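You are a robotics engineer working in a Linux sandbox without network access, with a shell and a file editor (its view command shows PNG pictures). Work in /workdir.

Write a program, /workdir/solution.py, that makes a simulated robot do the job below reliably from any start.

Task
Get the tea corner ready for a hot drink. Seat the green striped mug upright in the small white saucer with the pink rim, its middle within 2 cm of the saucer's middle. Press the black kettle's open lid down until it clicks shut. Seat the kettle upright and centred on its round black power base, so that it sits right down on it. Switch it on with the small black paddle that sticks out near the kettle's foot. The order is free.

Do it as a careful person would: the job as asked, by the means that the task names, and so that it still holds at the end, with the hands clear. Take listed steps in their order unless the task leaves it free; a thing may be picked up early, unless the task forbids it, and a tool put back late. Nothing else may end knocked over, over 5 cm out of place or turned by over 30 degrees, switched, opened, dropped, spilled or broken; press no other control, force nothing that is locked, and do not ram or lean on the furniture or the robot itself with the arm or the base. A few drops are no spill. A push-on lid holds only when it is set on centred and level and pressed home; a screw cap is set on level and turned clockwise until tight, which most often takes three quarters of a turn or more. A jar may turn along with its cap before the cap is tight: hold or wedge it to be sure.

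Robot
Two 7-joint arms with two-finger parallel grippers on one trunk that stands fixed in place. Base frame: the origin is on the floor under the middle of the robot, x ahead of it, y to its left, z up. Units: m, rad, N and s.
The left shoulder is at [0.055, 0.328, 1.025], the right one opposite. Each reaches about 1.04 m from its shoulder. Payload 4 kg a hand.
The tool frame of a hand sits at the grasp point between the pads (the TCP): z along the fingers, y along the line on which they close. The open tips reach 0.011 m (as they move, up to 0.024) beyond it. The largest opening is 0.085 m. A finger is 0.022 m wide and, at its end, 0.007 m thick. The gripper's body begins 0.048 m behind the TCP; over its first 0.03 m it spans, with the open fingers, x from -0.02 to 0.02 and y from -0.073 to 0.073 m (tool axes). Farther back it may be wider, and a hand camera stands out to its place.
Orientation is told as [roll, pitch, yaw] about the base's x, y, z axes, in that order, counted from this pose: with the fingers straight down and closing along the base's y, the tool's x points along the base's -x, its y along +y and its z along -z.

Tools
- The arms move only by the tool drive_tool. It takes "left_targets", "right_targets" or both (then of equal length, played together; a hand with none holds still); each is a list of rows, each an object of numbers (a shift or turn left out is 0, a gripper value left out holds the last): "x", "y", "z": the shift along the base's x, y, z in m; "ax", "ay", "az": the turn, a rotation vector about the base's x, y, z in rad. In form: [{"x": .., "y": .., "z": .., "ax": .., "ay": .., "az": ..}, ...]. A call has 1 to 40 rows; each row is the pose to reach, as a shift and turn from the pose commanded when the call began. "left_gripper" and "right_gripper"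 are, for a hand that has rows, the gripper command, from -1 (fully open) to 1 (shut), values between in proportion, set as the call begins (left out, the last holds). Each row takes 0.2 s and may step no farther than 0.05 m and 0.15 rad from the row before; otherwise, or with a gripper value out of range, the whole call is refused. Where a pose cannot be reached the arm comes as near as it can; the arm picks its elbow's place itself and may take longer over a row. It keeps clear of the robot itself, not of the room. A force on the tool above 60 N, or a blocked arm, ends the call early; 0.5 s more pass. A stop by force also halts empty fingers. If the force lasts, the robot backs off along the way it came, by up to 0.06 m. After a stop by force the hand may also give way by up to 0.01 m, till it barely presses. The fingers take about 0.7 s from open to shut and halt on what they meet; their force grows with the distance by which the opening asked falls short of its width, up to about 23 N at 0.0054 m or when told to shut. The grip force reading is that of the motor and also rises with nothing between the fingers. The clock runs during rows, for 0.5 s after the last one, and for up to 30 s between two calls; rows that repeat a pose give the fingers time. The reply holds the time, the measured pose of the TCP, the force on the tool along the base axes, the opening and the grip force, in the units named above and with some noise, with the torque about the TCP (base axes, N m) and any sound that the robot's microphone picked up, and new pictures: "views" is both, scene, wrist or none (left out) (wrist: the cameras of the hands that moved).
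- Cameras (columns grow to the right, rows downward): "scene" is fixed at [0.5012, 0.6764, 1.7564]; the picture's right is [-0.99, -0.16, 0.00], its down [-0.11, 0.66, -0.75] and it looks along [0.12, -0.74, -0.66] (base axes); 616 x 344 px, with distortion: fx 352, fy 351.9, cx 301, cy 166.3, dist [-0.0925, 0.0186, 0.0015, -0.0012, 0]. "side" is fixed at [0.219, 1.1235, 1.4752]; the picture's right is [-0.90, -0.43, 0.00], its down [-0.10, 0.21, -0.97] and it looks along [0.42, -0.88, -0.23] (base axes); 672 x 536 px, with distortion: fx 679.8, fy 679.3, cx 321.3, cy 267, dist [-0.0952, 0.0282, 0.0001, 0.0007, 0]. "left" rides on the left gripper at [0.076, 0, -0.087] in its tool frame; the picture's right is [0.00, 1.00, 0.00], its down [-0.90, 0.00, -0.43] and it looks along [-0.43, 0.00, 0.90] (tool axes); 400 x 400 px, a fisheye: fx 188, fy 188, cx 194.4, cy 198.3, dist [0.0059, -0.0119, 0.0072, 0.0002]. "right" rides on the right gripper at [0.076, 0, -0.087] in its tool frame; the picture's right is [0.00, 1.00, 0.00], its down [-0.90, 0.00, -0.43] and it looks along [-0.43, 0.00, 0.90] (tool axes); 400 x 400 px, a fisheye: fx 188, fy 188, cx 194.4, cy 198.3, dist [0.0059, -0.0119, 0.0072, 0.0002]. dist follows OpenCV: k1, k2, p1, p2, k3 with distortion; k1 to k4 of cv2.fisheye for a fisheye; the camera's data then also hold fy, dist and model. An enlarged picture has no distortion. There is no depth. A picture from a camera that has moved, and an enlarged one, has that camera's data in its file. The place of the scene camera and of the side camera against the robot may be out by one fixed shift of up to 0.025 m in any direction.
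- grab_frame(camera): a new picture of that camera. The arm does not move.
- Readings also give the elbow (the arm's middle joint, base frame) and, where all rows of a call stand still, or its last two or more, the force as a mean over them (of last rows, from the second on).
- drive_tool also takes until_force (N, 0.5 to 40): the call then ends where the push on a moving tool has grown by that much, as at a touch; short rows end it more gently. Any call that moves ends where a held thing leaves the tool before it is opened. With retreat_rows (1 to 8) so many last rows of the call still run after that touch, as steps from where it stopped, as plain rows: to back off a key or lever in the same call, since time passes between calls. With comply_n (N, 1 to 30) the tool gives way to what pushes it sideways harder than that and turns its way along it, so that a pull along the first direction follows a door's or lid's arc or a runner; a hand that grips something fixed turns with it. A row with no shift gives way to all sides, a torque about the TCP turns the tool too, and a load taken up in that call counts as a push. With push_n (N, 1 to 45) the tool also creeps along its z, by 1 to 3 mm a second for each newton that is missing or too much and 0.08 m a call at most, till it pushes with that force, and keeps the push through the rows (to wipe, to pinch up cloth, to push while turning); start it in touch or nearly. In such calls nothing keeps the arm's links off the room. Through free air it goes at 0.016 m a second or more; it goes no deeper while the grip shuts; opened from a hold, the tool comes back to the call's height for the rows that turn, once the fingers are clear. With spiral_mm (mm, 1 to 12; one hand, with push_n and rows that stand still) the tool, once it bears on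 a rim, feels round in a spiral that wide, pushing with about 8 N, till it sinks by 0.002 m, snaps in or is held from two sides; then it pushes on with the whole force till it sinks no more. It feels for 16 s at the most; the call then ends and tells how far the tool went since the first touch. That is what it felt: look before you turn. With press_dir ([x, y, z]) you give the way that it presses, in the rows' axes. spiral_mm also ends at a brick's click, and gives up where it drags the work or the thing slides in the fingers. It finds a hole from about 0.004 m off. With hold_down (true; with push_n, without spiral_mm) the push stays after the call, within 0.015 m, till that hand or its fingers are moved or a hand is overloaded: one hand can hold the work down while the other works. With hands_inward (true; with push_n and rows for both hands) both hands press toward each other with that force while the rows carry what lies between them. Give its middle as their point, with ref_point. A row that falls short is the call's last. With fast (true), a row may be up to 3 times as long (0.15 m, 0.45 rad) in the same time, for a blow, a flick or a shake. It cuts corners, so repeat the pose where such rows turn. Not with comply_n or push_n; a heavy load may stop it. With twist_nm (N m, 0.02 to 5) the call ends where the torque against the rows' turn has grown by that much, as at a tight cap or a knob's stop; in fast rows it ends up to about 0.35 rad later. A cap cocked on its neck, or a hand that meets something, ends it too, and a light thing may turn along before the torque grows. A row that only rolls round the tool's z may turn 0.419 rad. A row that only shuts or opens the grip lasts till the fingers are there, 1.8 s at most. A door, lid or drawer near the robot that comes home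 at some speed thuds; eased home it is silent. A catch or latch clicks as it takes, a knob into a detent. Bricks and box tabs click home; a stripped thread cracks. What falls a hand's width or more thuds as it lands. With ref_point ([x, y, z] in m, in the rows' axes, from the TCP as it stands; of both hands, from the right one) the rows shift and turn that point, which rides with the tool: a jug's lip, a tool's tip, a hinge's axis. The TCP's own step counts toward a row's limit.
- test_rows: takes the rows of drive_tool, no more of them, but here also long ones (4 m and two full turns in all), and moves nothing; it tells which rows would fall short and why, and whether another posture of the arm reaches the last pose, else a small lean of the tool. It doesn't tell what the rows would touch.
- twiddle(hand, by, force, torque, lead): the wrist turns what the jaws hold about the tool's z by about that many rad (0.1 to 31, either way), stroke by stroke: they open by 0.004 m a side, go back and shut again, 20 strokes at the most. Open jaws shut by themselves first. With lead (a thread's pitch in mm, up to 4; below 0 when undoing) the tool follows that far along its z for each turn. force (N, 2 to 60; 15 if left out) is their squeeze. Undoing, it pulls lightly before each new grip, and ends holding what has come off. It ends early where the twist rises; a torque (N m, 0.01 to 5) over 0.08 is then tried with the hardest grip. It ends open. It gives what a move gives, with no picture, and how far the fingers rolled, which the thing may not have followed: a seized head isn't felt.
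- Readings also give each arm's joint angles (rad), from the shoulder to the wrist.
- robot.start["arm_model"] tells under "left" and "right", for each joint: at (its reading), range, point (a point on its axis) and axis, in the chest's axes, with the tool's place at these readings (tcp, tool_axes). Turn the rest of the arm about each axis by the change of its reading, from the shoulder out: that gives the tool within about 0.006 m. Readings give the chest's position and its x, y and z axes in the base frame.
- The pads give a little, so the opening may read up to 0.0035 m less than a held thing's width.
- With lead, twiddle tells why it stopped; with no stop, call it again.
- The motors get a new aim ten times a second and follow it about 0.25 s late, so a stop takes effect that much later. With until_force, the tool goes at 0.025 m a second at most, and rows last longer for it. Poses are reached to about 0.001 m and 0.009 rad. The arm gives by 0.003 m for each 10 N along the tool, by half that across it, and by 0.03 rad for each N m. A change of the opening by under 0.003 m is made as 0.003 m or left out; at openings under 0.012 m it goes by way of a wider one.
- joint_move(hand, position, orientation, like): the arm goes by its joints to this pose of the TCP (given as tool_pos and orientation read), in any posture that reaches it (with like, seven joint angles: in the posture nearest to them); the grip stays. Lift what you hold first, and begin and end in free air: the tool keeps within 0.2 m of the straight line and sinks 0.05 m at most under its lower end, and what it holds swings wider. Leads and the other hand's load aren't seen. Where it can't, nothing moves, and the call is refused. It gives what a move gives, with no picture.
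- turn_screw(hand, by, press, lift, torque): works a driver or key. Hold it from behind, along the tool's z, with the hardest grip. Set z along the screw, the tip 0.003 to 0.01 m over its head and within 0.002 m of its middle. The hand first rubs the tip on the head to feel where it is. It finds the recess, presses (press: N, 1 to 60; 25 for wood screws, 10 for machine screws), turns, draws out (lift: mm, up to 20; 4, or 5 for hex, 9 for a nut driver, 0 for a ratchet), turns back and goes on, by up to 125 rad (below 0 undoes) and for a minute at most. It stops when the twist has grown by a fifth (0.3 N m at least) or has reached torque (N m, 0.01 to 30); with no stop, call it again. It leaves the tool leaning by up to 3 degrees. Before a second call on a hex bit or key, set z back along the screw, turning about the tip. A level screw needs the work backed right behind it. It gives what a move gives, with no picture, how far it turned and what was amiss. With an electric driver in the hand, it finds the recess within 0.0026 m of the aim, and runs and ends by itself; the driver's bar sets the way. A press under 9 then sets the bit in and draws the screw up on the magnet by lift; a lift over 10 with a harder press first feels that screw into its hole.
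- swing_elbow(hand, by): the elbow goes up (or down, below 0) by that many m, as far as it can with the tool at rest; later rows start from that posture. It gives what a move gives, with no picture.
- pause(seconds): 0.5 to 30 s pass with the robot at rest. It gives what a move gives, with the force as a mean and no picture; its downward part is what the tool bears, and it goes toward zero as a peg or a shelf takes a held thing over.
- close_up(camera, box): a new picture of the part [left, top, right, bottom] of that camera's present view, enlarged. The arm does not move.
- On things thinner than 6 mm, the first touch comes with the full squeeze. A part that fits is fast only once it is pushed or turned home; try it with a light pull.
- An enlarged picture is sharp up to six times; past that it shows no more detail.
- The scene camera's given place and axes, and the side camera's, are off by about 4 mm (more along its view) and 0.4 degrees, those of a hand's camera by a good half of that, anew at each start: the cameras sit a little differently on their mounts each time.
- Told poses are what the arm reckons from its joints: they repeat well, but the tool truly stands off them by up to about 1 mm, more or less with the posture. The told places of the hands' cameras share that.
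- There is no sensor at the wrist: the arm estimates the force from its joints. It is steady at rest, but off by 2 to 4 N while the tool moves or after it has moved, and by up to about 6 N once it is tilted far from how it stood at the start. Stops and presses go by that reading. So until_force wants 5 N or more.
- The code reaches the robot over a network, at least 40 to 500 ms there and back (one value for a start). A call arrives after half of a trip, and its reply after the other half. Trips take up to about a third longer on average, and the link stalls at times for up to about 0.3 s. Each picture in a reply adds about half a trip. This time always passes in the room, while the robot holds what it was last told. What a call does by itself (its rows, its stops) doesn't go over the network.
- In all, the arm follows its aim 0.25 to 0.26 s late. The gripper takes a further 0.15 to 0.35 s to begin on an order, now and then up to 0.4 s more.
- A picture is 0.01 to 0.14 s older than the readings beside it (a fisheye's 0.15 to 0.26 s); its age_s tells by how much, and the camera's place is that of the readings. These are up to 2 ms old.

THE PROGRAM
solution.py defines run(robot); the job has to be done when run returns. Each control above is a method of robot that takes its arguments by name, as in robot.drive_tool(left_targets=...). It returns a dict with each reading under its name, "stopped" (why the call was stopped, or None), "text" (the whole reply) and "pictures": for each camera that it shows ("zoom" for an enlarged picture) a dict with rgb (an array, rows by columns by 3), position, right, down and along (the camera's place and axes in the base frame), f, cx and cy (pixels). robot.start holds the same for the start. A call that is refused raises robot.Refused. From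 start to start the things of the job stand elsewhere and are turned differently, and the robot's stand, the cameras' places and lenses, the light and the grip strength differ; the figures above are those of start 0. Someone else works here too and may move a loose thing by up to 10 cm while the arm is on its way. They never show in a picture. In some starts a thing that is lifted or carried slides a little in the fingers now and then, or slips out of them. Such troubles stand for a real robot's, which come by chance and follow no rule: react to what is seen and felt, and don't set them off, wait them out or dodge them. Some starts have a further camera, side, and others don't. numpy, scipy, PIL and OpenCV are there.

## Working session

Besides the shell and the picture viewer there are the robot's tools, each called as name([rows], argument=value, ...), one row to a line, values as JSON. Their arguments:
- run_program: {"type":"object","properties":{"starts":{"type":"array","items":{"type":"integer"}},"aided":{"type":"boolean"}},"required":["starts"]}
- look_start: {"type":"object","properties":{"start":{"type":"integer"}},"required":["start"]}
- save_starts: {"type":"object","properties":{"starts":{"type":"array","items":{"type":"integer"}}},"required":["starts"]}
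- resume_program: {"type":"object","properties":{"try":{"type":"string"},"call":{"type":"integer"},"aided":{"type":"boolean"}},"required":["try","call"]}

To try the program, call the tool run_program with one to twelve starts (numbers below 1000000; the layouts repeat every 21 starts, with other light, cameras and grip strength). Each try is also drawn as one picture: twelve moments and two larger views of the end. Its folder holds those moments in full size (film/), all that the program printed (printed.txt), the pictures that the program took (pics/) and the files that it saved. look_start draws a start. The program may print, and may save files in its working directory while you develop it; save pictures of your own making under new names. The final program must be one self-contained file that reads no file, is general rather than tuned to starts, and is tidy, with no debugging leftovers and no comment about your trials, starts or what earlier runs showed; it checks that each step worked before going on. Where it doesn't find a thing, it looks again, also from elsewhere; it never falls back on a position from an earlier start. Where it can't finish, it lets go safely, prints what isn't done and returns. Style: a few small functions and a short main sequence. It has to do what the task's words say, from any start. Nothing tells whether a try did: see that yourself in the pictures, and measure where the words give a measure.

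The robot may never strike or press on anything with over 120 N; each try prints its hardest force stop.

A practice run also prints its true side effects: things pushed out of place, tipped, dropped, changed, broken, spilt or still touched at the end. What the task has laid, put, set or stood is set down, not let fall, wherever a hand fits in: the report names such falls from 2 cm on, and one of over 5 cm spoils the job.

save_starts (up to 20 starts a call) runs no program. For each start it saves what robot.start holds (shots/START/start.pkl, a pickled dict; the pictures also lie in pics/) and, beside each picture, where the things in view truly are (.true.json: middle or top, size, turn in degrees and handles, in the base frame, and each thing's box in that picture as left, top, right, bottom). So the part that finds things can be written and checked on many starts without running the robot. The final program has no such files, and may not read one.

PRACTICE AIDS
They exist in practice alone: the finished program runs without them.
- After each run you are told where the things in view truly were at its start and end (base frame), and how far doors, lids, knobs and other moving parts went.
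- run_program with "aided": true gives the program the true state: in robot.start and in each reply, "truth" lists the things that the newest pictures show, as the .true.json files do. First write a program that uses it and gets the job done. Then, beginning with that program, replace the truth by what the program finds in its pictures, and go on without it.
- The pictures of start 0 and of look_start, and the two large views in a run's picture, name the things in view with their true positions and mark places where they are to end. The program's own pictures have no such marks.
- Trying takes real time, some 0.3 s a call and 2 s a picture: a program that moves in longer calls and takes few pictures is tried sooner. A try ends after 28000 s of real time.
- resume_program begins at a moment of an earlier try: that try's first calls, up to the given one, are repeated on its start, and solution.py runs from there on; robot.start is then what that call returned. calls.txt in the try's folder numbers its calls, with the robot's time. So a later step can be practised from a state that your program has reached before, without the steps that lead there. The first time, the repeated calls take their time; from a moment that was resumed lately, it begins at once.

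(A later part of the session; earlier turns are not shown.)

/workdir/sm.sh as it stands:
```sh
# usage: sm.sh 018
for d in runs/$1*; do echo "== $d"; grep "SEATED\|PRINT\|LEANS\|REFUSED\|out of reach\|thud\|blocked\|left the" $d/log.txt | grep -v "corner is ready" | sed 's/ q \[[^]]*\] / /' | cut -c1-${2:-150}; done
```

```bash
cd /workdir && ls && sh sm.sh 019 | tail -60
```

```text
aid1.py
aid2.py
dev.py
e2.py
ev.py
final.py
kl.py
lg.sh
mk.sh
mot0.py
old1
old2
old3
p_debug.py
p_hand.py
p_head.py
p_job.py
p_vision.py
pics
runs
sh2.py
shots
show.py
sm.sh
solution.py
start0
t1.py
t10.py
t11.py
t12.py
t13.py
t14.py
t15.py
t16.py
t17.py
t18.py
t19.py
t2.py
t20.py
t21.py
t22.py
t23.py
t24.py
t25.py
t26.py
t27.py
t28.py
t29.py
t3.py
t30.py
t31.py
t32.pkl
t32.py
t33.pkl
t33.py
t4.py
t5.py
t6.py
t7.py
t8.py
t9.py
tab.py
tab.txt
v
== runs/019_start21
146   SEATED kettle off 1.1 lean 0.0 TRUE off 1.6 z 16.0 lean 0.0
195   V LEANS #103 mug [0.802 0.274 0.946] yaw -169 lean 12.3 M0.32 0.35 0.04z ERR [ 81. -41.   1.] [-10.  -8.   9.] tilt 0
242   SEATED mug off 2.1 lean 0.0 TRUE off 1.9 z 7.0 lean 0.0
== runs/019_start26
136   SEATED kettle off 2.2 lean 0.0 TRUE off 2.0 z 16.0 lean 0.0
224   SEATED mug off 1.4 lean 0.0 TRUE off 1.9 z 7.0 lean 0.0
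== runs/019_start38
158   SEATED kettle off 3.0 lean 0.0 TRUE off 3.7 z 16.0 lean 0.0
250   SEATED mug off 1.8 lean 0.0 TRUE off 1.1 z 7.0 lean 0.0
== runs/019_start43
146   SEATED kettle off 1.1 lean 0.0 TRUE off 1.3 z 16.0 lean 0.0
232   SEATED mug off 2.2 lean 0.0 TRUE off 4.9 z 7.0 lean 0.0
256   V LEANS #138 kettle [ 0.761 -0.208  0.957] yaw 160 lean 0.4 M0.57 0.54 0.64z ERR [ 1.  0. -4.] [-0. -0.  0.]
== runs/019_start45
139   SEATED kettle off 0.6 lean 0.0 TRUE off 0.8 z 16.0 lean 0.0
218   SEATED mug off 1.1 lean 0.0 TRUE off 1.1 z 7.0 lean 0.0
== runs/019_start49
120   SEATED kettle off 1.4 lean 0.0 TRUE off 1.5 z 16.0 lean 0.0
193   SEATED mug off 1.2 lean 0.0 TRUE off 1.4 z 7.0 lean 0.0
== runs/019_start51
154   SEATED kettle off 1.3 lean 0.0 TRUE off 1.9 z 16.0 lean 0.0
210 #125 l d carry [0.717 0.244 1.071] F [-4. -2.  1.] gap 0.0408 ['stopped in row 14 (left hand): the held thing left the tool; the commanded pose is
210 PRINT Seat the mug in the saucer: the left hand was held up (stopped in row 14 (left hand): the held thing left the tool; the commanded pose is no
283   SEATED mug off 1.3 lean 0.0 TRUE off 2.5 z 7.0 lean 0.0
== runs/019_start54
122   SEATED kettle off 1.4 lean 0.0 TRUE off 2.1 z 16.0 lean 0.0
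195   SEATED mug off 0.8 lean 0.0 TRUE off 2.3 z 7.0 lean 0.0
== runs/019_start55
139   SEATED kettle off 1.3 lean 0.0 TRUE off 2.1 z 16.0 lean 0.0
215   SEATED mug off 1.3 lean 0.0 TRUE off 1.1 z 7.0 lean 0.0
== runs/019_start57
126   SEATED kettle off 3.8 lean 0.0 TRUE off 1.5 z 16.0 lean 0.0
196   SEATED mug off 0.4 lean 0.0 TRUE off 1.4 z 7.0 lean 0.0
== runs/019_start58
136   V LEANS #96 kettle [ 0.785 -0.275  0.966] yaw -131 lean 5.0 M0.74 0.85z 0.67 ERR [-1.  1.  1.] [ 0.  2. -1.]
136   SEATED kettle off 3.4 lean 5.0 TRUE off 2.5 z 20.5 lean 3.9
223   SEATED mug off 1.6 lean 0.0 TRUE off 1.9 z 7.0 lean 0.0
247   V LEANS #176 kettle [ 0.784 -0.275  0.966] yaw -130 lean 5.1 M0.51 0.69z 0.48 ERR [-2.  2.  1.] [-0.  1. -1.]
247   V LEANS #180 kettle [ 0.791 -0.277  0.963] yaw -131 lean 3.8 M0.47 0.50z 0.47 ERR [ 5. -1. -2.] [-1. -2. -1.]
== runs/019_start60
132   SEATED kettle off 6.2 lean 0.0 TRUE off 2.3 z 16.0 lean 0.0
206   SEATED mug off 1.2 lean 0.0 TRUE off 1.9 z 7.0 lean 0.0
228   V LEANS #150 kettle [ 0.777 -0.401  0.958] yaw -132 lean 4.1 M0.53 0.41z 0.54 ERR [ 9. -6. -3.] [-2. -3. -2.]
```

```bash
cd /workdir && cat p_head.py p_vision.py
```

```text
"""Get the tea corner ready: shut the kettle, seat it, switch it on, and put the mug in its saucer."""
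from collections import namedtuple
from contextlib import suppress

import cv2
import numpy as np
from scipy.ndimage import map_coordinates
from scipy.optimize import least_squares
from scipy.spatial.transform import Rotation

rad = np.radians
UP = np.array([0.0, 0.0, 1.0])
COUNTER = 0.945
RANDOM = np.random.default_rng(0)

Pose = namedtuple("Pose", "pos rot")


class Trouble(Exception):
    """A step could not be carried out."""


# ---------------------------------------------------------------- geometry

def level(angle):
    return np.stack([np.cos(angle), np.sin(angle), np.zeros_like(angle)], -1)


def heading(vector):
    return np.arctan2(vector[..., 1], vector[..., 0])


def wrap(angle):
    return (angle + np.pi) % (2 * np.pi) - np.pi


def turn(vector):
    return Rotation.from_rotvec(vector).as_matrix()


def turn_between(start, end):
    return Rotation.from_matrix(end @ start.T).as_rotvec()


def facing(azimuth, tilt):
    """Tool axes with the fingers pointing along azimuth, tilted down, and the camera on top."""
    z = level(azimuth) * np.cos(tilt) - UP * np.sin(tilt)
    x = level(azimuth) * np.sin(tilt) + UP * np.cos(tilt)
    return np.c_[x, np.cross(z, x), z]


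def place(pose, point):
    return pose.pos + pose.rot @ point


def between(start, end, share):
    return Pose(start.pos + share * (end.pos - start.pos), turn(share * turn_between(start.rot, end.rot)) @ start.rot)


def riding(pose, start, end):
    """Where the pose gets to as it rides along with something that goes from start to end."""
    swing = end.rot @ start.rot.T
    return Pose(end.pos + swing @ (pose.pos - start.pos), swing @ pose.rot)


def upright(pose, height, angle):
    """Above the pose at a height over the counter, and turned to the angle."""
    return Pose(np.r_[pose.pos[:2], COUNTER + height], turn(UP * angle))


def yaw(pose):
    return heading(pose.rot[:, 0])


def lean(pose):
    return np.arccos(min(pose.rot[2, 2], 1.0))


def apart(a, b):
    return np.linalg.norm((a.pos - b.pos)[:2])


# ---------------------------------------------------------------- shapes of the things
# Each thing's frame has its origin under the middle of its foot, and x toward its handle.
# An edge is a row of: point, tangent, outward hint, radius, and how deep the thing is behind it.

def edges(corners, radius=None, spacing=0.012):
    """The two sides of a rod along the corners or, without a radius, the border of a plate."""
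    corners = np.asarray(corners, float)
    run = np.r_[0, np.cumsum(np.linalg.norm(np.diff(corners, axis=0), axis=1))]
    marks = np.linspace(0, run[-1], round(run[-1] / spacing) + 1)
    path = np.array([np.interp(marks, run, axis) for axis in corners.T]).T
    points, tangents = (path[1:] + path[:-1]) / 2, np.diff(path, axis=0) / marks[1]
    ones = np.ones((len(points), 1))
    if radius is None:
        return np.c_[points, tangents, points - points.mean(0), 0 * ones, ones]
    return np.vstack([np.c_[points, way * tangents, 0 * points, radius * ones, radius * ones] for way in (1, -1)])


def ring(radius, height):
    return radius * level(np.linspace(0, 2 * np.pi, 49)) + height * UP


def cone_edges(eyes, r0, z0, r1, z1, count=14):
    """The outline of an upright, cut-off cone, as seen from each of the eyes."""
    slope = (r1 - r0) / (z1 - z0)
    front, eye_height = heading(eyes)[:, None], eyes[:, 2:]
    half = np.arccos(np.clip((r0 + slope * (eye_height - z0)) / np.hypot(eyes[:, :1], eyes[:, 1:2]), -1, 1))
    arc = np.linspace(-0.95, 0.95, count)
    rise = np.linspace(0.04, 0.96, int((z1 - z0) / 0.01))
    top = np.where(eye_height > z1, front + np.pi + arc * (np.pi - half), front + arc * half)
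    out = level(np.hstack([front + arc * half, top, front - half + 0 * rise, front + half + 0 * rise]))
    share = np.r_[0 * arc, 0 * arc + 1, rise, rise][:, None]
    points = out * (r0 + share * (r1 - r0)) + UP * (z0 + share * (z1 - z0))
    tangents = np.where(share % 1 == 0, np.cross(UP, out) * np.where(share, 1, half[..., None] / 2), UP + slope * out)
    ones = np.ones_like(points[..., :1])
    return np.concatenate([points, tangents, points - UP * (z0 + z1) / 2, 0 * ones, ones], -1)


def behind_cone(points, rays, r0, z0, r1, z1):
    """Which points are hidden by an upright cone, given the rays from the eye to them."""
    rays = rays / np.linalg.norm(rays[..., :2], axis=-1, keepdims=True)
    past_axis = (points * rays)[..., :2].sum(-1)
    chord = min(r0, r1) ** 2 - (points[..., :2] ** 2).sum(-1) + past_axis ** 2
    past_wall = past_axis - np.sqrt(np.abs(chord))
    return (chord > 0) & (past_wall > 0.015) & (points[..., 2] - past_wall * rays[..., 2] < z1)


def on_lid(points, opening):
    """Points of the shut lid, swung open about its hinge."""
    return HINGE + (np.asarray(points) - HINGE) @ turn([0, opening, 0]).T


Shape = namedtuple("Shape", "name cue cone edges middle size")

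HINGE = np.array([0.059, 0, 0.209])
LID_OPEN = rad(82)
KNOB = np.array([-0.012, 0, 0.239])
GRIP = np.array([0.115, 0, 0.125])
PADDLE = turn(UP * rad(-60))

HANDLE = edges([[0.071, 0, 0.1885], [0.0925, 0, 0.189], [0.105, 0, 0.182], [0.1105, 0, 0.173], [0.1125, 0, 0.162],
                [0.1185, 0, 0.075], [0.1155, 0, 0.062], [0.1045, 0, 0.0505], [0.081, 0, 0.043]], 0.0098)
SWITCH = edges(np.array([[0.097, -0.013, 0.022], [0.1225, -0.013, 0.022], [0.1225, 0.013, 0.022],
                         [0.097, 0.013, 0.022]]) @ PADDLE.T, spacing=0.004)
LID = edges(on_lid(np.maximum(ring(0.058, 0.209), [-0.041, -1, 0]), LID_OPEN))

OPEN_KETTLE = Shape("kettle", "dark", (0.0735, 0.011, 0.056, 0.206), np.r_[HANDLE, SWITCH, LID], 0.16, 0.2)
KETTLE = Shape("kettle", "dark", (0.0735, 0.011, 0.0555, 0.211), np.r_[HANDLE, SWITCH], 0.11, 0.18)
BASE = Shape("power base", "dark", (0.085, 0.001, 0.085, 0.026), np.zeros((0, 11)), 0.01, 0.12)
MUG = Shape("mug", "green", (0.032, 0.011, 0.041, 0.096),
            np.r_[edges(ring(0.039, 0.094), 0.0015),
                  edges([[0.045, 0, 0.082], [0.066, 0, 0.083], [0.075, 0, 0.068], [0.068, 0, 0.042],
                         [0.045, 0, 0.024]], 0.003, 0.008)], 0.05, 0.11)
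HELD_MUG = Shape("mug", "green or dark", None, np.r_[edges(ring(0.0385, 0.094), 0.001, 0.008),
                                                       edges(ring(0.0308, 0.048), spacing=0.008)], 0.05, 0.11)
SAUCER = Shape("saucer", "pink", None, edges(ring(0.0495, 0.021), 0.001), 0.02, 0.09)


# ---------------------------------------------------------------- seeing

GLIMPSED, SEEN, SURELY_SEEN = 0.33, 0.45, 0.6
FINGER_HOLES = np.array([[0.0195, way * y, z] for way in (1, -1) for y, z in ((0.0296, -0.0579), (0.0240, -0.0645))])


def project(picture, rays):
    """Columns and rows of rays given in the camera's axes."""
    x, y, z = np.moveaxis(rays, -1, 0)
    scale = 1 / np.maximum(z, 1e-3)
    if "dist" in picture:
        aside = np.hypot(x, y) + 1e-9
        angle = np.arctan2(aside, z)
        scale = angle * np.polyval([*picture["dist"][::-1], 1], angle ** 2) / aside
    return (np.float32(picture["cx"] + picture["f"] * x * scale),
            np.float32(picture["cy"] + picture.get("fy", picture["f"]) * y * scale))


def camera_pose(picture):
    return Pose(picture["position"], np.c_[picture["right"], picture["down"], picture["along"]])


def lens_offset(picture, tool):
    """How far a hand's camera sits off its told place (tool axes), going by the holes in the open fingers."""
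    grey = cv2.GaussianBlur(picture["rgb"].mean(2), (0, 0), 1)
    holes = cv2.GaussianBlur(1 - grey / (cv2.morphologyEx(grey, cv2.MORPH_CLOSE, np.ones((9, 9))) + 1), (0, 0), 1)
    eye, axes = camera_pose(picture)
    offsets = 0.0004 * (np.indices((61, 61, 61)).reshape(3, -1).T - 30)
    columns, rows = project(picture, ((FINGER_HOLES - offsets[:, None]) @ tool.rot.T + tool.pos - eye) @ axes)
    return offsets[map_coordinates(holes, [rows, columns], order=1).prod(1).argmax()]


class View:
    """A picture of a hand's camera, without that hand's fingers and without another thing, the cover."""

    def __init__(self, picture, hand, cover=None):
        self.picture, (told, self.axes) = picture, camera_pose(picture)
        self.eye = told + hand.pose.rot @ hand.lens_offset
        rgb = picture["rgb"].astype(np.float32)
        usable = self.clear_of_fingers(hand) & (self.clear_of(*cover) if cover else True)
        grey = rgb.mean(2)
        usual = np.percentile(grey[usable] if usable.any() else grey, 60) + 1
        green = (rgb[..., 1] - rgb[..., 0]) / (grey + 0.3 * usual)
        dark = -np.minimum(grey / usual, 1) / 0.3
        cues = {"dark": dark, "green": green / 0.07, "pink": -green / 0.04, "green or dark": green / 0.07 + dark}
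        self.cues = {name: np.float32(np.where(usable, cue, np.nan)) for name, cue in cues.items()}

    def clear_of_fingers(self, hand):
        rows, columns = np.indices(self.picture["rgb"].shape[:2])
        flat = np.stack([columns - self.picture["cx"], rows - self.picture["cy"]], -1) / self.picture["f"]
        off = np.linalg.norm(flat, axis=-1) + 1e-9
        angle = off if "dist" in self.picture else np.arctan(off)
        rays = np.dstack([flat, off / np.tan(angle)]) @ self.axes.T @ hand.pose.rot
        clear = angle < 1.06
        for below_camera in (0.063, 0.076, 0.089):
            way = below_camera / np.maximum(-rays[..., 0], 1e-6)
            behind_tips, aside = 0.114 - 0.15 * hand.gap - way * rays[..., 2], abs(way * rays[..., 1]) - hand.gap / 2
            finger = (behind_tips > 0) & (aside > -0.003 - np.maximum(behind_tips - 0.035, 0) * 0.5)
            clear &= ~(finger & (aside < 0.014 + 0.9 * behind_tips) | (behind_tips > 0.06))
        return clear

    def clear_of(self, shape, pose):
        r0, z0, r1, z1 = shape.cone
        body = np.r_[ring(r0 + 0.004, z0 - 0.005), ring(r1 + 0.004, z1)] @ pose.rot.T + pose.pos
        hull = cv2.convexHull(np.int32(project(self.picture, (body - self.eye) @ self.axes)).T.clip(-9999, 9999))
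        return cv2.fillConvexPoly(np.ones(self.picture["rgb"].shape[:2], np.uint8), hull, 0) > 0

    def contrasts(self, shape, pos, rot, width):
        """For each pose and edge: how much more of the shape's cue lies inside than width (m) outside."""
        eyes = np.einsum("ni,nij->nj", self.eye - pos, rot)
        rows = np.broadcast_to(shape.edges, (len(pos), *shape.edges.shape))
        if shape.cone:
            rows = np.concatenate([cone_edges(eyes, *shape.cone), rows], 1)
        rays, radius, depth = rows[..., :3] - eyes[:, None], rows[..., 9:10], rows[..., 10:]
        normals, distance = np.cross(rows[..., 3:6], rays), np.linalg.norm(rays, axis=-1, keepdims=True)
        breadth = np.linalg.norm(normals, axis=-1, keepdims=True) + 1e-12
        normals /= breadth
        normals[(normals * rows[..., 6:9]).sum(-1) < 0] *= -1
        pixel = distance / self.picture["f"]
        reach = np.maximum(width, 1.2 * pixel)
        blur = np.mean(reach / pixel) / 2
        cue = cv2.GaussianBlur(self.cues[shape.cue], (2 * int(blur + 1) + 1,) * 2, blur)
        to_camera = rot.swapaxes(1, 2) @ self.axes
        inside, outside = (cv2.remap(cue, *project(self.picture, (rays + shift * normals) @ to_camera),
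                                     cv2.INTER_LINEAR, borderValue=np.nan)
                           for shift in (radius - np.minimum(reach, depth), radius + reach))
        hidden = (breadth < 0.35 * distance)[..., 0]
        if shape.cone:
            hidden |= behind_cone(rows[..., :3], rays, *shape.cone)
        return np.where(hidden, np.nan, np.maximum(np.tanh(inside - outside), -0.2))


def score(shape, views, near, pos, rot, width=0.002):
    """How well the outline fits at each of some poses near a place. Close views count most."""
    return sum(np.nansum(view.contrasts(shape, pos.reshape(-1, 3), rot.reshape(-1, 3, 3), width), 1)
               / np.linalg.norm(view.eye - near) ** 2 for view in views)


def match(shape, views, pose):
    """How well the outline shows at this pose, from 0 to 1."""
    seen = np.array([view.contrasts(shape, pose.pos[None], pose.rot[None], 0.004)[0] for view in views])
    counts = np.isfinite(seen).sum(1)
    weights = counts / [np.linalg.norm(view.eye - pose.pos) ** 2 for view in views] + 1e-9
    return np.average(np.nansum(seen, 1) / np.maximum(counts, 0.6 * seen.shape[1]), weights=weights)


def fit(shape, views, guess, spread, pivot=np.zeros(3), count=1500, rounds=14, trust=0.0):
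    """The pose whose outline best fits the views, within spread (3 shifts, 3 turns about pivot) of the guess.

    A pose at the end of one spread loses the share `trust` of its score.
    """
    def poses(changes):
        rot = guess.rot @ turn(changes[:, 3:])
        return guess.pos + (pivot + changes[:, :3]) @ guess.rot.T - rot @ pivot, rot

    spread = np.array(spread, float)
    changes = spread * RANDOM.uniform(-1, 1, (count, 6))
    for step in 0.75 ** np.arange(rounds):
        belief = np.exp(-trust * ((changes / (spread + 1e-9)) ** 2).sum(1))
        best = changes[np.argsort(-belief * score(shape, views, guess.pos, *poses(changes), 0.01 * step))[:15]]
        jitter = step * np.minimum(spread / 2, [0.012] * 3 + [0.06, 0.06, 0.15]) * RANDOM.normal(size=(180, 6))
        changes = np.r_[best, np.clip(np.repeat(best, 12, 0) + jitter, -spread, spread)]
    return Pose(*(part[0] for part in poses(best)))


def locate(shape, views, near, reach, count=8000):
    """The best upright pose within reach (x and y) of a place."""
    pose = fit(shape, views, Pose(near, np.eye(3)), [*reach, 0, 0, 0, np.pi], count=count, rounds=8)
    pose = fit(shape, views, pose, [0.01, 0.01, 0, 0, 0, np.pi], rounds=6)
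    return fit(shape, views, pose, [0.015, 0.015, 0, 0, 0, 0.2], count=300)



def tipped(shape, views, pose):
    """The leaning pose close to an upright one if that fits clearly better, or else the upright one."""
    leaning = fit(shape, views, pose, [0.03, 0.03, 0.015, 0.4, 0.4, 0.3], shape.middle * UP, 6000, 16, trust=0.1)
    return leaning if score(shape, views, pose.pos, *leaning) > 1.15 * score(shape, views, pose.pos, *pose) else pose
```

```bash
cd /workdir && cat p_hand.py p_job.py
```

```text
# ---------------------------------------------------------------- moving

TOOL_DOWN = np.diag([-1.0, 1.0, -1.0])
FINGERTIP = np.array([-0.011, 0, 0.024])
WIDE = 0.085
CLEAR_HEIGHT = COUNTER + 0.30


def backed(pose, distance):
    return Pose(pose.pos - distance * pose.rot[:, 2], pose.rot)


def raised(pose, distance):
    return Pose(pose.pos + distance * UP, pose.rot)


def tip_at(point, rot):
    return Pose(point - rot @ FINGERTIP, rot)


class Hand:
    def __init__(self, robot, side):
        self.robot, self.side = robot, side
        self.read(robot.start)
        model = robot.start["arm_model"][side]
        self.points = np.array(model["point"]) + robot.start["chest position"]
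        self.axes, self.limits = np.array(model["axis"]), np.array(model["range"])
        self.start_joints, self.start_pose, self.shoulder = np.array(model["at"]), self.pose, self.points[1]
        self.lens = robot.start["pictures"][side]
        eye, axes = camera_pose(self.lens)
        self.mount = Pose((eye - self.pose.pos) @ self.pose.rot, self.pose.rot.T @ axes)
        self.lens_offset = lens_offset(self.lens, self.pose)
        outward = np.sign(self.shoulder[1])
        self.home = Pose(np.array([0.42, 0.45 * outward, COUNTER + 0.32]), facing(rad(-30) * outward, rad(35)))
        self.holding = False

    def read(self, reply):
        rot = Rotation.from_euler("xyz", reply[f"{self.side}_orientation"]).as_matrix() @ TOOL_DOWN
        self.pose = Pose(np.array(reply[f"{self.side}_tool_pos"]), rot)
        self.gap, self.push = reply[f"{self.side}_finger_gap"], reply[f"{self.side}_ft_force"][2]
        self.stopped, self.clicks = reply.get("stopped"), reply.get("text", "").count("click")

    def look(self, shape, pose, cover):
        """A view from the hand, enlarged around the shape at the pose if that is in sight and not close by."""
        if pose:
            ray = (pose.pos + shape.middle * UP - place(self.pose, self.mount.pos)) @ self.pose.rot @ self.mount.rot
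            distance, middle = np.linalg.norm(ray), np.array(project(self.lens, ray))
            if distance > 2 * shape.size and ray[2] > 0.55 * distance:
                half = self.lens["f"] * shape.size / distance
                box = np.r_[middle - half, middle + half].clip(0, len(self.lens["rgb"])).astype(int).tolist()
                return View(self.robot.close_up(camera=self.side, box=box)["pictures"]["zoom"], self, cover)
        return View(self.robot.grab_frame(camera=self.side)["pictures"][self.side], self, cover)

    def posture(self, pose, bend=1):
        """Joint angles for the pose, elbow up and wrist bent down (1) or up (-1), and the strain in them."""
        def errors(joints):
            pos, rot = self.start_pose
            for point, swing in zip(self.points[::-1], turn(self.axes * (joints - self.start_joints)[:, None])[::-1]):
                pos, rot = point + swing @ (pos - point), swing @ rot
            return np.r_[100 * (pos - pose.pos), 20 * turn_between(rot, pose.rot),
                         [0.3, 0, 1, 0.7, 0.3, 0.4, 0.2] * (joints - easy)]

        easy = np.array([0, 0.4, -max(0, pose.rot[1, 2]) if bend < 0 else 0, 1.6, 0, 0.6 * bend, 0])
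        low, high = self.limits.T + [[0.2], [-0.2]]
        (low if bend > 0 else high)[5] = 0
        seeds = (easy + [0, 0, 0, 0, roll, 0.4 * bend, 0] for roll in (-1.2, 1.2))
        found = min((least_squares(errors, seed, bounds=(low, high)) for seed in seeds), key=lambda found: found.cost)
        return found.x, found.cost

    def above(self, pose):
        """The pose lifted clear of everything on the counter, and drawn in a little."""
        rise = max(0, CLEAR_HEIGHT - pose.pos[2])
        return Pose(pose.pos + rise * (UP + 0.4 * level(heading(self.shoulder - pose.pos))), pose.rot)

    def strain(self, pose, bend=1):
        return max(self.posture(p, bend)[1] for p in (pose, self.above(backed(pose, 0.1))))

    def drive(self, rows, gap=None, **options):
        """Rows of shift and turn from the pose commanded last; gap is the opening to take."""
        if gap is not None:
            options[f"{self.side}_gripper"] = float(np.clip(1 - 2 * gap / WIDE, -1, 1))
        options[f"{self.side}_targets"] = [dict(zip(("x", "y", "z", "ax", "ay", "az"), map(float, row))) for row in rows]
        self.read(self.robot.drive_tool(**options))

    def move(self, *poses, step=0.035, spin=0.1, **options):
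        """Go in straight lines through the poses."""
        rows, last = [], self.pose
        for pose in poses:
            shift, swing = pose.pos - last.pos, turn_between(last.rot, pose.rot)
            count = int(max(np.linalg.norm(shift) / step, np.linalg.norm(swing) / spin)) + 1
            rows += [between(last, pose, (row + 1) / count) for row in range(count)]
            last = pose
        for first in range(0, len(rows), 40):
            self.drive([np.r_[row.pos - self.pose.pos, turn_between(self.pose.rot, row.rot)]
                        for row in rows[first:first + 40]], **options)
            if self.stopped:
                break

    def reach(self, *poses, **options):
        """Move, and make sure that the hand got there."""
        self.move(*poses, **options)
        if self.stopped or np.linalg.norm(self.pose.pos - poses[-1].pos) > 0.012:
            raise Trouble(f"the {self.side} hand was held up ({self.stopped or 'out of reach'})")

    def travel(self, pose, bend=1, gap=None):
        """Go to the pose by way of the free air above the counter."""
        if self.pose.pos[2] < CLEAR_HEIGHT - 0.01:
            self.move(self.above(self.pose))
        high = self.above(pose)
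        orientation = Rotation.from_matrix(high.rot @ TOOL_DOWN).as_euler("xyz")
        try:
            self.read(self.robot.joint_move(hand=self.side, position=high.pos.tolist(), orientation=orientation.tolist(),
                                            like=self.posture(high, bend)[0].tolist()))
        except self.robot.Refused:
            self.move(high)
        self.reach(pose, gap=gap)

    def go_home(self):
        if np.linalg.norm(self.pose.pos - self.home.pos) > 0.01:
            with suppress(Trouble):
                self.travel(self.home, gap=WIDE)

    def grasp(self, narrowest, widest):
        self.drive([[0]] * 7, gap=0)
        self.holding = True
        if not narrowest < self.gap < widest:
            raise Trouble(f"the {self.side} hand did not get a proper hold")

    def let_go(self):
        """Open a little and draw the fingers back."""
        self.drive([[0]] * 6, gap=self.gap + 0.024)
        self.holding = False
        self.move(backed(self.pose, 0.11), step=0.02)

    def press(self, depth, most):
        """Press down bit by bit till it clicks, and come up again. Tells whether it clicked and did not click back."""
        start, free, clicks, sunk = self.pose, self.push, 0, 0
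        while not clicks and self.push - free < most and start.pos[2] - self.pose.pos[2] < depth and sunk < 0.08:
            self.drive([[0, 0, -0.003], [0, 0, -0.006]])
            clicks, sunk = self.clicks, sunk + 0.006
        self.drive([[0, 0, z] for z in np.linspace(-0.002, sunk + 0.01, 7)])
        return clicks == 1 and not self.clicks


# ---------------------------------------------------------------- keeping track of the things

class Thing:
    """A thing's shape, where it is thought to be, and the seat that it belongs on."""

    def __init__(self, shape, seat=None, seat_height=0.0):
        self.shape, self.seat, self.seat_height, self.partner, self.pose = shape, seat, seat_height, seat, None
        if seat:
            seat.partner = self

    def near_seat(self, pose, distance):
        return self.seat and self.seat.pose and apart(pose, self.seat.pose) < distance

    def standing(self, pose):
        """The thing as it would stand at the pose: on the counter or on its seat."""
        return upright(pose, self.seat_height if self.near_seat(pose, 0.06) else 0, yaw(pose))


class Corner:
    """The two hands, the four things and the steps that are done."""

    def __init__(self, robot):
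        self.left, self.right = self.hands = Hand(robot, "left"), Hand(robot, "right")
        self.base, self.saucer = Thing(BASE), Thing(SAUCER)
        self.kettle, self.mug = Thing(OPEN_KETTLE, self.base, 0.016), Thing(MUG, self.saucer, 0.007)
        self.done = set()

    def look(self, thing, pose=None):
        """Both hands' views, enlarged around the pose if there is one, and without the thing's partner."""
        partner = thing.partner
        cover = (partner.shape, partner.pose) if partner.pose and partner.shape.cone else None
        return [hand.look(thing.shape, pose, cover) for hand in self.hands]

    def guesses(self, thing, anywhere):
        """Where the thing may be: at its last place, else around that or anywhere on the counter."""
        regions = [(np.array([0.7, y, COUNTER]), (0.25, 0.17)) for y in (0.45, 0.15, -0.15, -0.45) if anywhere]
        if thing.pose:
            regions.append((thing.standing(thing.pose).pos, (0.12, 0.12)))
            yield thing.pose
        views = self.look(thing)
        found = [locate(thing.shape, views, *region) for region in regions]
        yield from sorted(found, key=lambda pose: -match(thing.shape, views, pose))[:2]

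    def spot(self, thing, needed=GLIMPSED, anywhere=False):
        """Look closely at each guess, and keep the best. Tells whether the thing showed as well as needed."""
        best = needed
        for guess in self.guesses(thing, anywhere):
            views = self.look(thing, guess)
            pose = locate(thing.shape, views, thing.standing(guess).pos, (0.03, 0.03), count=2000)
            if thing.near_seat(pose, 0.17):
                pose = tipped(thing.shape, views, pose)
            quality = match(thing.shape, views, pose)
            if quality > best:
                thing.pose, best = pose, quality
            if quality > SURELY_SEEN:
                break
        return best > needed

    def find(self, thing):
        """Search the whole counter for the thing, from one lookout after another."""
        lookouts = [(self.left, 0.18), (self.right, -0.18), (self.left, 0.42), (self.right, -0.42)]
        while not self.spot(thing, SEEN if lookouts else GLIMPSED, anywhere=True):
            if not lookouts:
                raise Trouble(f"the {thing.shape.name} can't be found")
            self.clear_hands()
            hand, y = lookouts.pop(0)
            hand.travel(Pose(np.array([0.5, y, COUNTER + 0.36]), facing(0, rad(42))))

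    def has_moved(self, seat):
        """Whether a seat that should be covered surely shows elsewhere. If not, it keeps its place."""
        before = seat.pose
        self.spot(seat, SURELY_SEEN)
        if apart(before, seat.pose) < 0.025:
            seat.pose = before
        return seat.pose is not before

    def find_with_seat(self, thing):
        self.find(thing)
        if not thing.near_seat(thing.pose, 0.1) or self.has_moved(thing.seat):
            self.find(thing.seat)

    def check_seated(self, thing, play, slant):
        """Look whether the thing stands upright in the middle of its seat."""
        self.find_with_seat(thing)
        if apart(thing.pose, thing.seat.pose) / play + lean(thing.pose) / slant > 1:
            raise Trouble(f"the {thing.shape.name} does not stand in the middle of the {thing.seat.shape.name}")

    def still_at(self, thing, pose):
        return self.spot(thing) and apart(pose, thing.pose) < 0.02 and abs(wrap(yaw(pose) - yaw(thing.pose))) < rad(15)

    def approach(self, thing, plan, gap, bend=1):
        """Bring a hand close to its pose of work at the thing, planning anew whenever that stands otherwise."""
        for _ in range(4):
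            planned = thing.standing(thing.pose)
            hand, work = plan(planned)
            (self.left if hand is self.right else self.right).go_home()
            hand.travel(backed(riding(work, planned, thing.pose), 0.1), bend, gap)
            if self.still_at(thing, planned):
                hand.reach(backed(riding(work, planned, thing.pose), 0.06), step=0.01, until_force=10)
                if self.still_at(thing, planned):
                    return hand, riding(work, planned, thing.pose)
            hand.move(backed(hand.pose, 0.05))
            self.find(thing)
        raise Trouble(f"the {thing.shape.name} does not stay in its place")

    def clear_hands(self):
        """Set down what is held, and take both hands home."""
        for hand in self.hands:
            if hand.holding:
                if hand.gap > 0.012:
                    hand.move(raised(hand.pose, -0.06), step=0.003, until_force=7)
                hand.let_go()
            elif hand.pose.pos[2] < COUNTER + 0.17:
                hand.move(backed(hand.pose, 0.1), step=0.02)
        for hand in self.hands:
            hand.go_home()


def easiest_way(hands, point, azimuth, leeway, tilt):
    """The hand and pose that reach a point with little strain, pointing within leeway of the azimuth."""
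    ways = [(hand, off, Pose(point, facing(azimuth + off, tilt)))
            for hand in hands for off in np.linspace(-leeway, leeway, 7)]
    hand, _, pose = min(ways, key=lambda way: way[0].strain(way[2]) + 0.3 * (way[1] / leeway) ** 2)
    return hand, pose


def carry(hand, thing, goal):
    """Bring the held thing to the goal."""
    way = [riding(hand.pose, thing.pose, between(thing.pose, goal, share)) for share in np.linspace(0.2, 1, 5)]
    hand.reach(*way, step=0.016, spin=0.05)
    thing.pose = goal
    if hand.gap < 0.015:
        raise Trouble(f"the {thing.shape.name} slipped out")


def short_of(start, goal, distance):
    """The pose on the way from start to goal that has so far still to go."""
    return between(start, goal, max(0, 1 - distance / (apart(start, goal) + 1e-6)))


# ---------------------------------------------------------------- handling the kettle
# The fingers come from the side, rolled so that one wedges the handle from within, a little higher,
# and the other from without: the full kettle then can't swing forward between them.

WEDGE = rad(33)
KETTLE_CARRIED, KETTLE_LOW = 0.042, 0.029


def easiest_facing(hand, grip, kettle, base):
    """The least strain with which the gripped kettle stands on the base, paddle toward the robot, and its angle."""
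    return min((hand.strain(riding(grip, kettle, upright(base, 0, rad(angle))), -1) + awkward, rad(angle))
               for angle, awkward in ((160, 0), (145, 1), (230, 0), (245, 1)))


def handle_grip(hand, kettle, base):
    """The grip on the handle that is easiest both where the kettle stands and on the base."""
    def grips():
        for side in (1, -1):
            for skew in rad([0, 15, 30]):
                rot = facing(yaw(kettle) - side * (np.pi / 2 + skew), rad(12)) @ turn([0, 0, -side * WEDGE])
                grip = Pose(place(kettle, GRIP), rot)
                yield max(hand.strain(grip, -1), easiest_facing(hand, grip, kettle, base)[0]) + 12 * skew, grip

    return min(grips(), key=lambda way: way[0])[1]


def see_held_kettle(corner, hand):
    """Look how the kettle hangs in the hand."""
    kettle = corner.kettle
    views, guess = corner.look(kettle, kettle.pose), Pose(hand.pose.pos - kettle.pose.rot @ GRIP, kettle.pose.rot)
    kettle.pose = fit(KETTLE, views, guess, [0.004, 0.01, 0.04, 0.03, 0.15, 0.08], GRIP, 3000, trust=0.1)


def bring_over_base(corner, hand, angle):
    """Carry the kettle till it hangs just over the base, with the other hand looking on from the side."""
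    kettle, base = corner.kettle, corner.base
    for to_go in (0.19, 0):
        see_held_kettle(corner, hand)
        carry(hand, kettle, short_of(kettle.pose, upright(base.pose, KETTLE_CARRIED, angle), to_go))
    corner.left.travel(Pose(base.pose.pos + 0.3 * level(rad(110)) + 0.22 * UP, facing(rad(-70), rad(18))))
    for _ in range(7):
        see_held_kettle(corner, hand)
        if not corner.spot(base, SEEN):
            carry(hand, kettle, upright(kettle.pose, 0.11, angle))
        elif apart(kettle.pose, base.pose) > 0.02 or lean(kettle.pose) > rad(6):
            carry(hand, kettle, upright(base.pose, KETTLE_CARRIED, angle))
        elif apart(kettle.pose, base.pose) > 0.004 or kettle.pose.pos[2] > COUNTER + KETTLE_LOW + 0.007:
            carry(hand, kettle, upright(base.pose, KETTLE_LOW, angle))
        else:
            carry(hand, kettle, between(kettle.pose, upright(base.pose, KETTLE_LOW, angle), 0.5))
            return
    raise Trouble("the kettle could not be centred over the base")


# ---------------------------------------------------------------- handling the mug

MUG_WAIST, MUG_CARRIED = 0.068, 0.036


def see_held_mug(mug, hand):
    """Look into the mug from the hand that holds it."""
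    mug.pose = fit(HELD_MUG, [hand.look(HELD_MUG, None, None)], mug.pose, [0.012, 0.012, 0.045, 0, 0, 0], count=3000)


def bring_over_saucer(corner, hand):
    """Carry the mug till it hangs over the saucer, with the hand turned so that it has the saucer in sight."""
    mug, saucer = corner.mug, corner.saucer
    azimuth = np.clip(heading(saucer.pose.pos - mug.pose.pos) + rad(45), rad(-80), rad(-35))
    angle = yaw(mug.pose) + azimuth - heading(hand.pose.rot[:, 2])
    for _ in range(3):
        see_held_mug(mug, hand)
        carry(hand, mug, upright(short_of(mug.pose, saucer.pose, 0.14), MUG_CARRIED, angle))
        corner.spot(saucer, SEEN)
        aim = upright(saucer.pose, MUG_CARRIED, angle)
        for to_go in (0.09, 0, 0):
            see_held_mug(mug, hand)
            carry(hand, mug, upright(short_of(mug.pose, aim, to_go), MUG_CARRIED, angle))
        if not corner.has_moved(saucer):
            return
    raise Trouble("the mug could not be centred over the saucer")


# ---------------------------------------------------------------- the steps

def shut_lid(corner):
    """Press the kettle's lid shut"""
    def behind_lid(pose):
        return easiest_way(corner.hands, place(pose, [0.12, 0, 0.26]), yaw(pose) + np.pi, rad(50), rad(45))

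    kettle = corner.kettle
    corner.find(kettle)
    hand, work = corner.approach(kettle, behind_lid, gap=0)
    knob = [on_lid(KNOB + 0.025 * UP, LID_OPEN)] + [on_lid(KNOB, angle) for angle in rad([82, 65, 45, 25, 12, 5])]
    behind, *sweep = (tip_at(place(kettle.pose, point), work.rot) for point in knob)
    hand.reach(behind, step=0.02)
    kettle.shape = KETTLE
    hand.move(*sweep, step=0.008, until_force=15)
    clicked = hand.clicks or hand.press(depth=0.035, most=46)
    hand.move(backed(raised(hand.pose, 0.03), 0.06))
    if not clicked:
        raise Trouble("the lid did not click")


def seat_kettle(corner):
    """Seat the kettle on its base"""
    kettle, base, hand = corner.kettle, corner.base, corner.right
    corner.find_with_seat(kettle)
    _, grip = corner.approach(kettle, lambda pose: (hand, handle_grip(hand, pose, base.pose)), gap=0.062, bend=-1)
    hand.reach(grip, step=0.008, until_force=10)
    empty = hand.push
    hand.grasp(0.024, 0.05)
    _, angle = easiest_facing(hand, grip, kettle.pose, base.pose)
    carry(hand, kettle, upright(kettle.pose, KETTLE_CARRIED, yaw(kettle.pose)))
    if empty - hand.push < 4:
        raise Trouble("the kettle did not come up")
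    bring_over_base(corner, hand, angle)
    hand.move(raised(hand.pose, -0.03), step=0.002, until_force=10)
    hand.let_go()
    corner.check_seated(kettle, play=0.0095, slant=rad(9.5))


def seat_mug(corner):
    """Seat the mug in the saucer"""
    def along_handle(pose):
        azimuth = yaw(pose) + (np.pi if abs(yaw(pose)) > np.pi / 2 else 0)
        return easiest_way([corner.left], pose.pos + MUG_WAIST * UP, azimuth, rad(40), rad(50))

    mug = corner.mug
    corner.find_with_seat(mug)
    hand, grip = corner.approach(mug, along_handle, gap=WIDE)
    hand.reach(grip, step=0.008, until_force=8)
    hand.grasp(0.066, 0.083)
    carry(hand, mug, upright(mug.pose, MUG_CARRIED, yaw(mug.pose)))
    bring_over_saucer(corner, hand)
    hand.move(raised(hand.pose, -0.045), step=0.003, until_force=6)
    hand.let_go()
    corner.check_seated(mug, play=0.015, slant=rad(20))


def switch_on(corner):
    """Switch the kettle on"""
    def over_paddle(pose):
        point = place(pose, PADDLE @ [0.109, 0, 0.036])
        hand, way = easiest_way(corner.hands, point, heading(pose.pos - point), rad(45), rad(50))
        return hand, tip_at(*way)

    kettle = corner.kettle
    if seat_kettle not in corner.done:
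        raise Trouble("the kettle is not on its base")
    hand, work = corner.approach(kettle, over_paddle, gap=0)
    hand.reach(work, step=0.015)
    if not (kettle.near_seat(kettle.pose, 0.02) and hand.press(depth=0.03, most=22)):
        corner.done.remove(seat_kettle)
        raise Trouble("the paddle did not stay down, so the kettle is to be seated anew")


STEPS = shut_lid, seat_kettle, seat_mug, switch_on


def attempt(step, corner, robot):
    """Try a step, and leave the hands empty and at home."""
    try:
        step(corner)
        corner.done.add(step)
    except (Trouble, robot.Refused) as trouble:
        print(f"{step.__doc__}: {trouble}.")
    corner.clear_hands()


def run(robot):
    corner = Corner(robot)
    corner.clear_hands()
    tries = [step for step in STEPS for _ in range(4)]
    while pending := [step for step in tries if step not in corner.done]:
        tries.remove(pending[0])
        attempt(pending[0], corner, robot)
    undone = [step.__doc__ for step in STEPS if step not in corner.done]
    print("Not done: " + "; ".join(undone) + "." if undone else "The tea corner is ready.")
```

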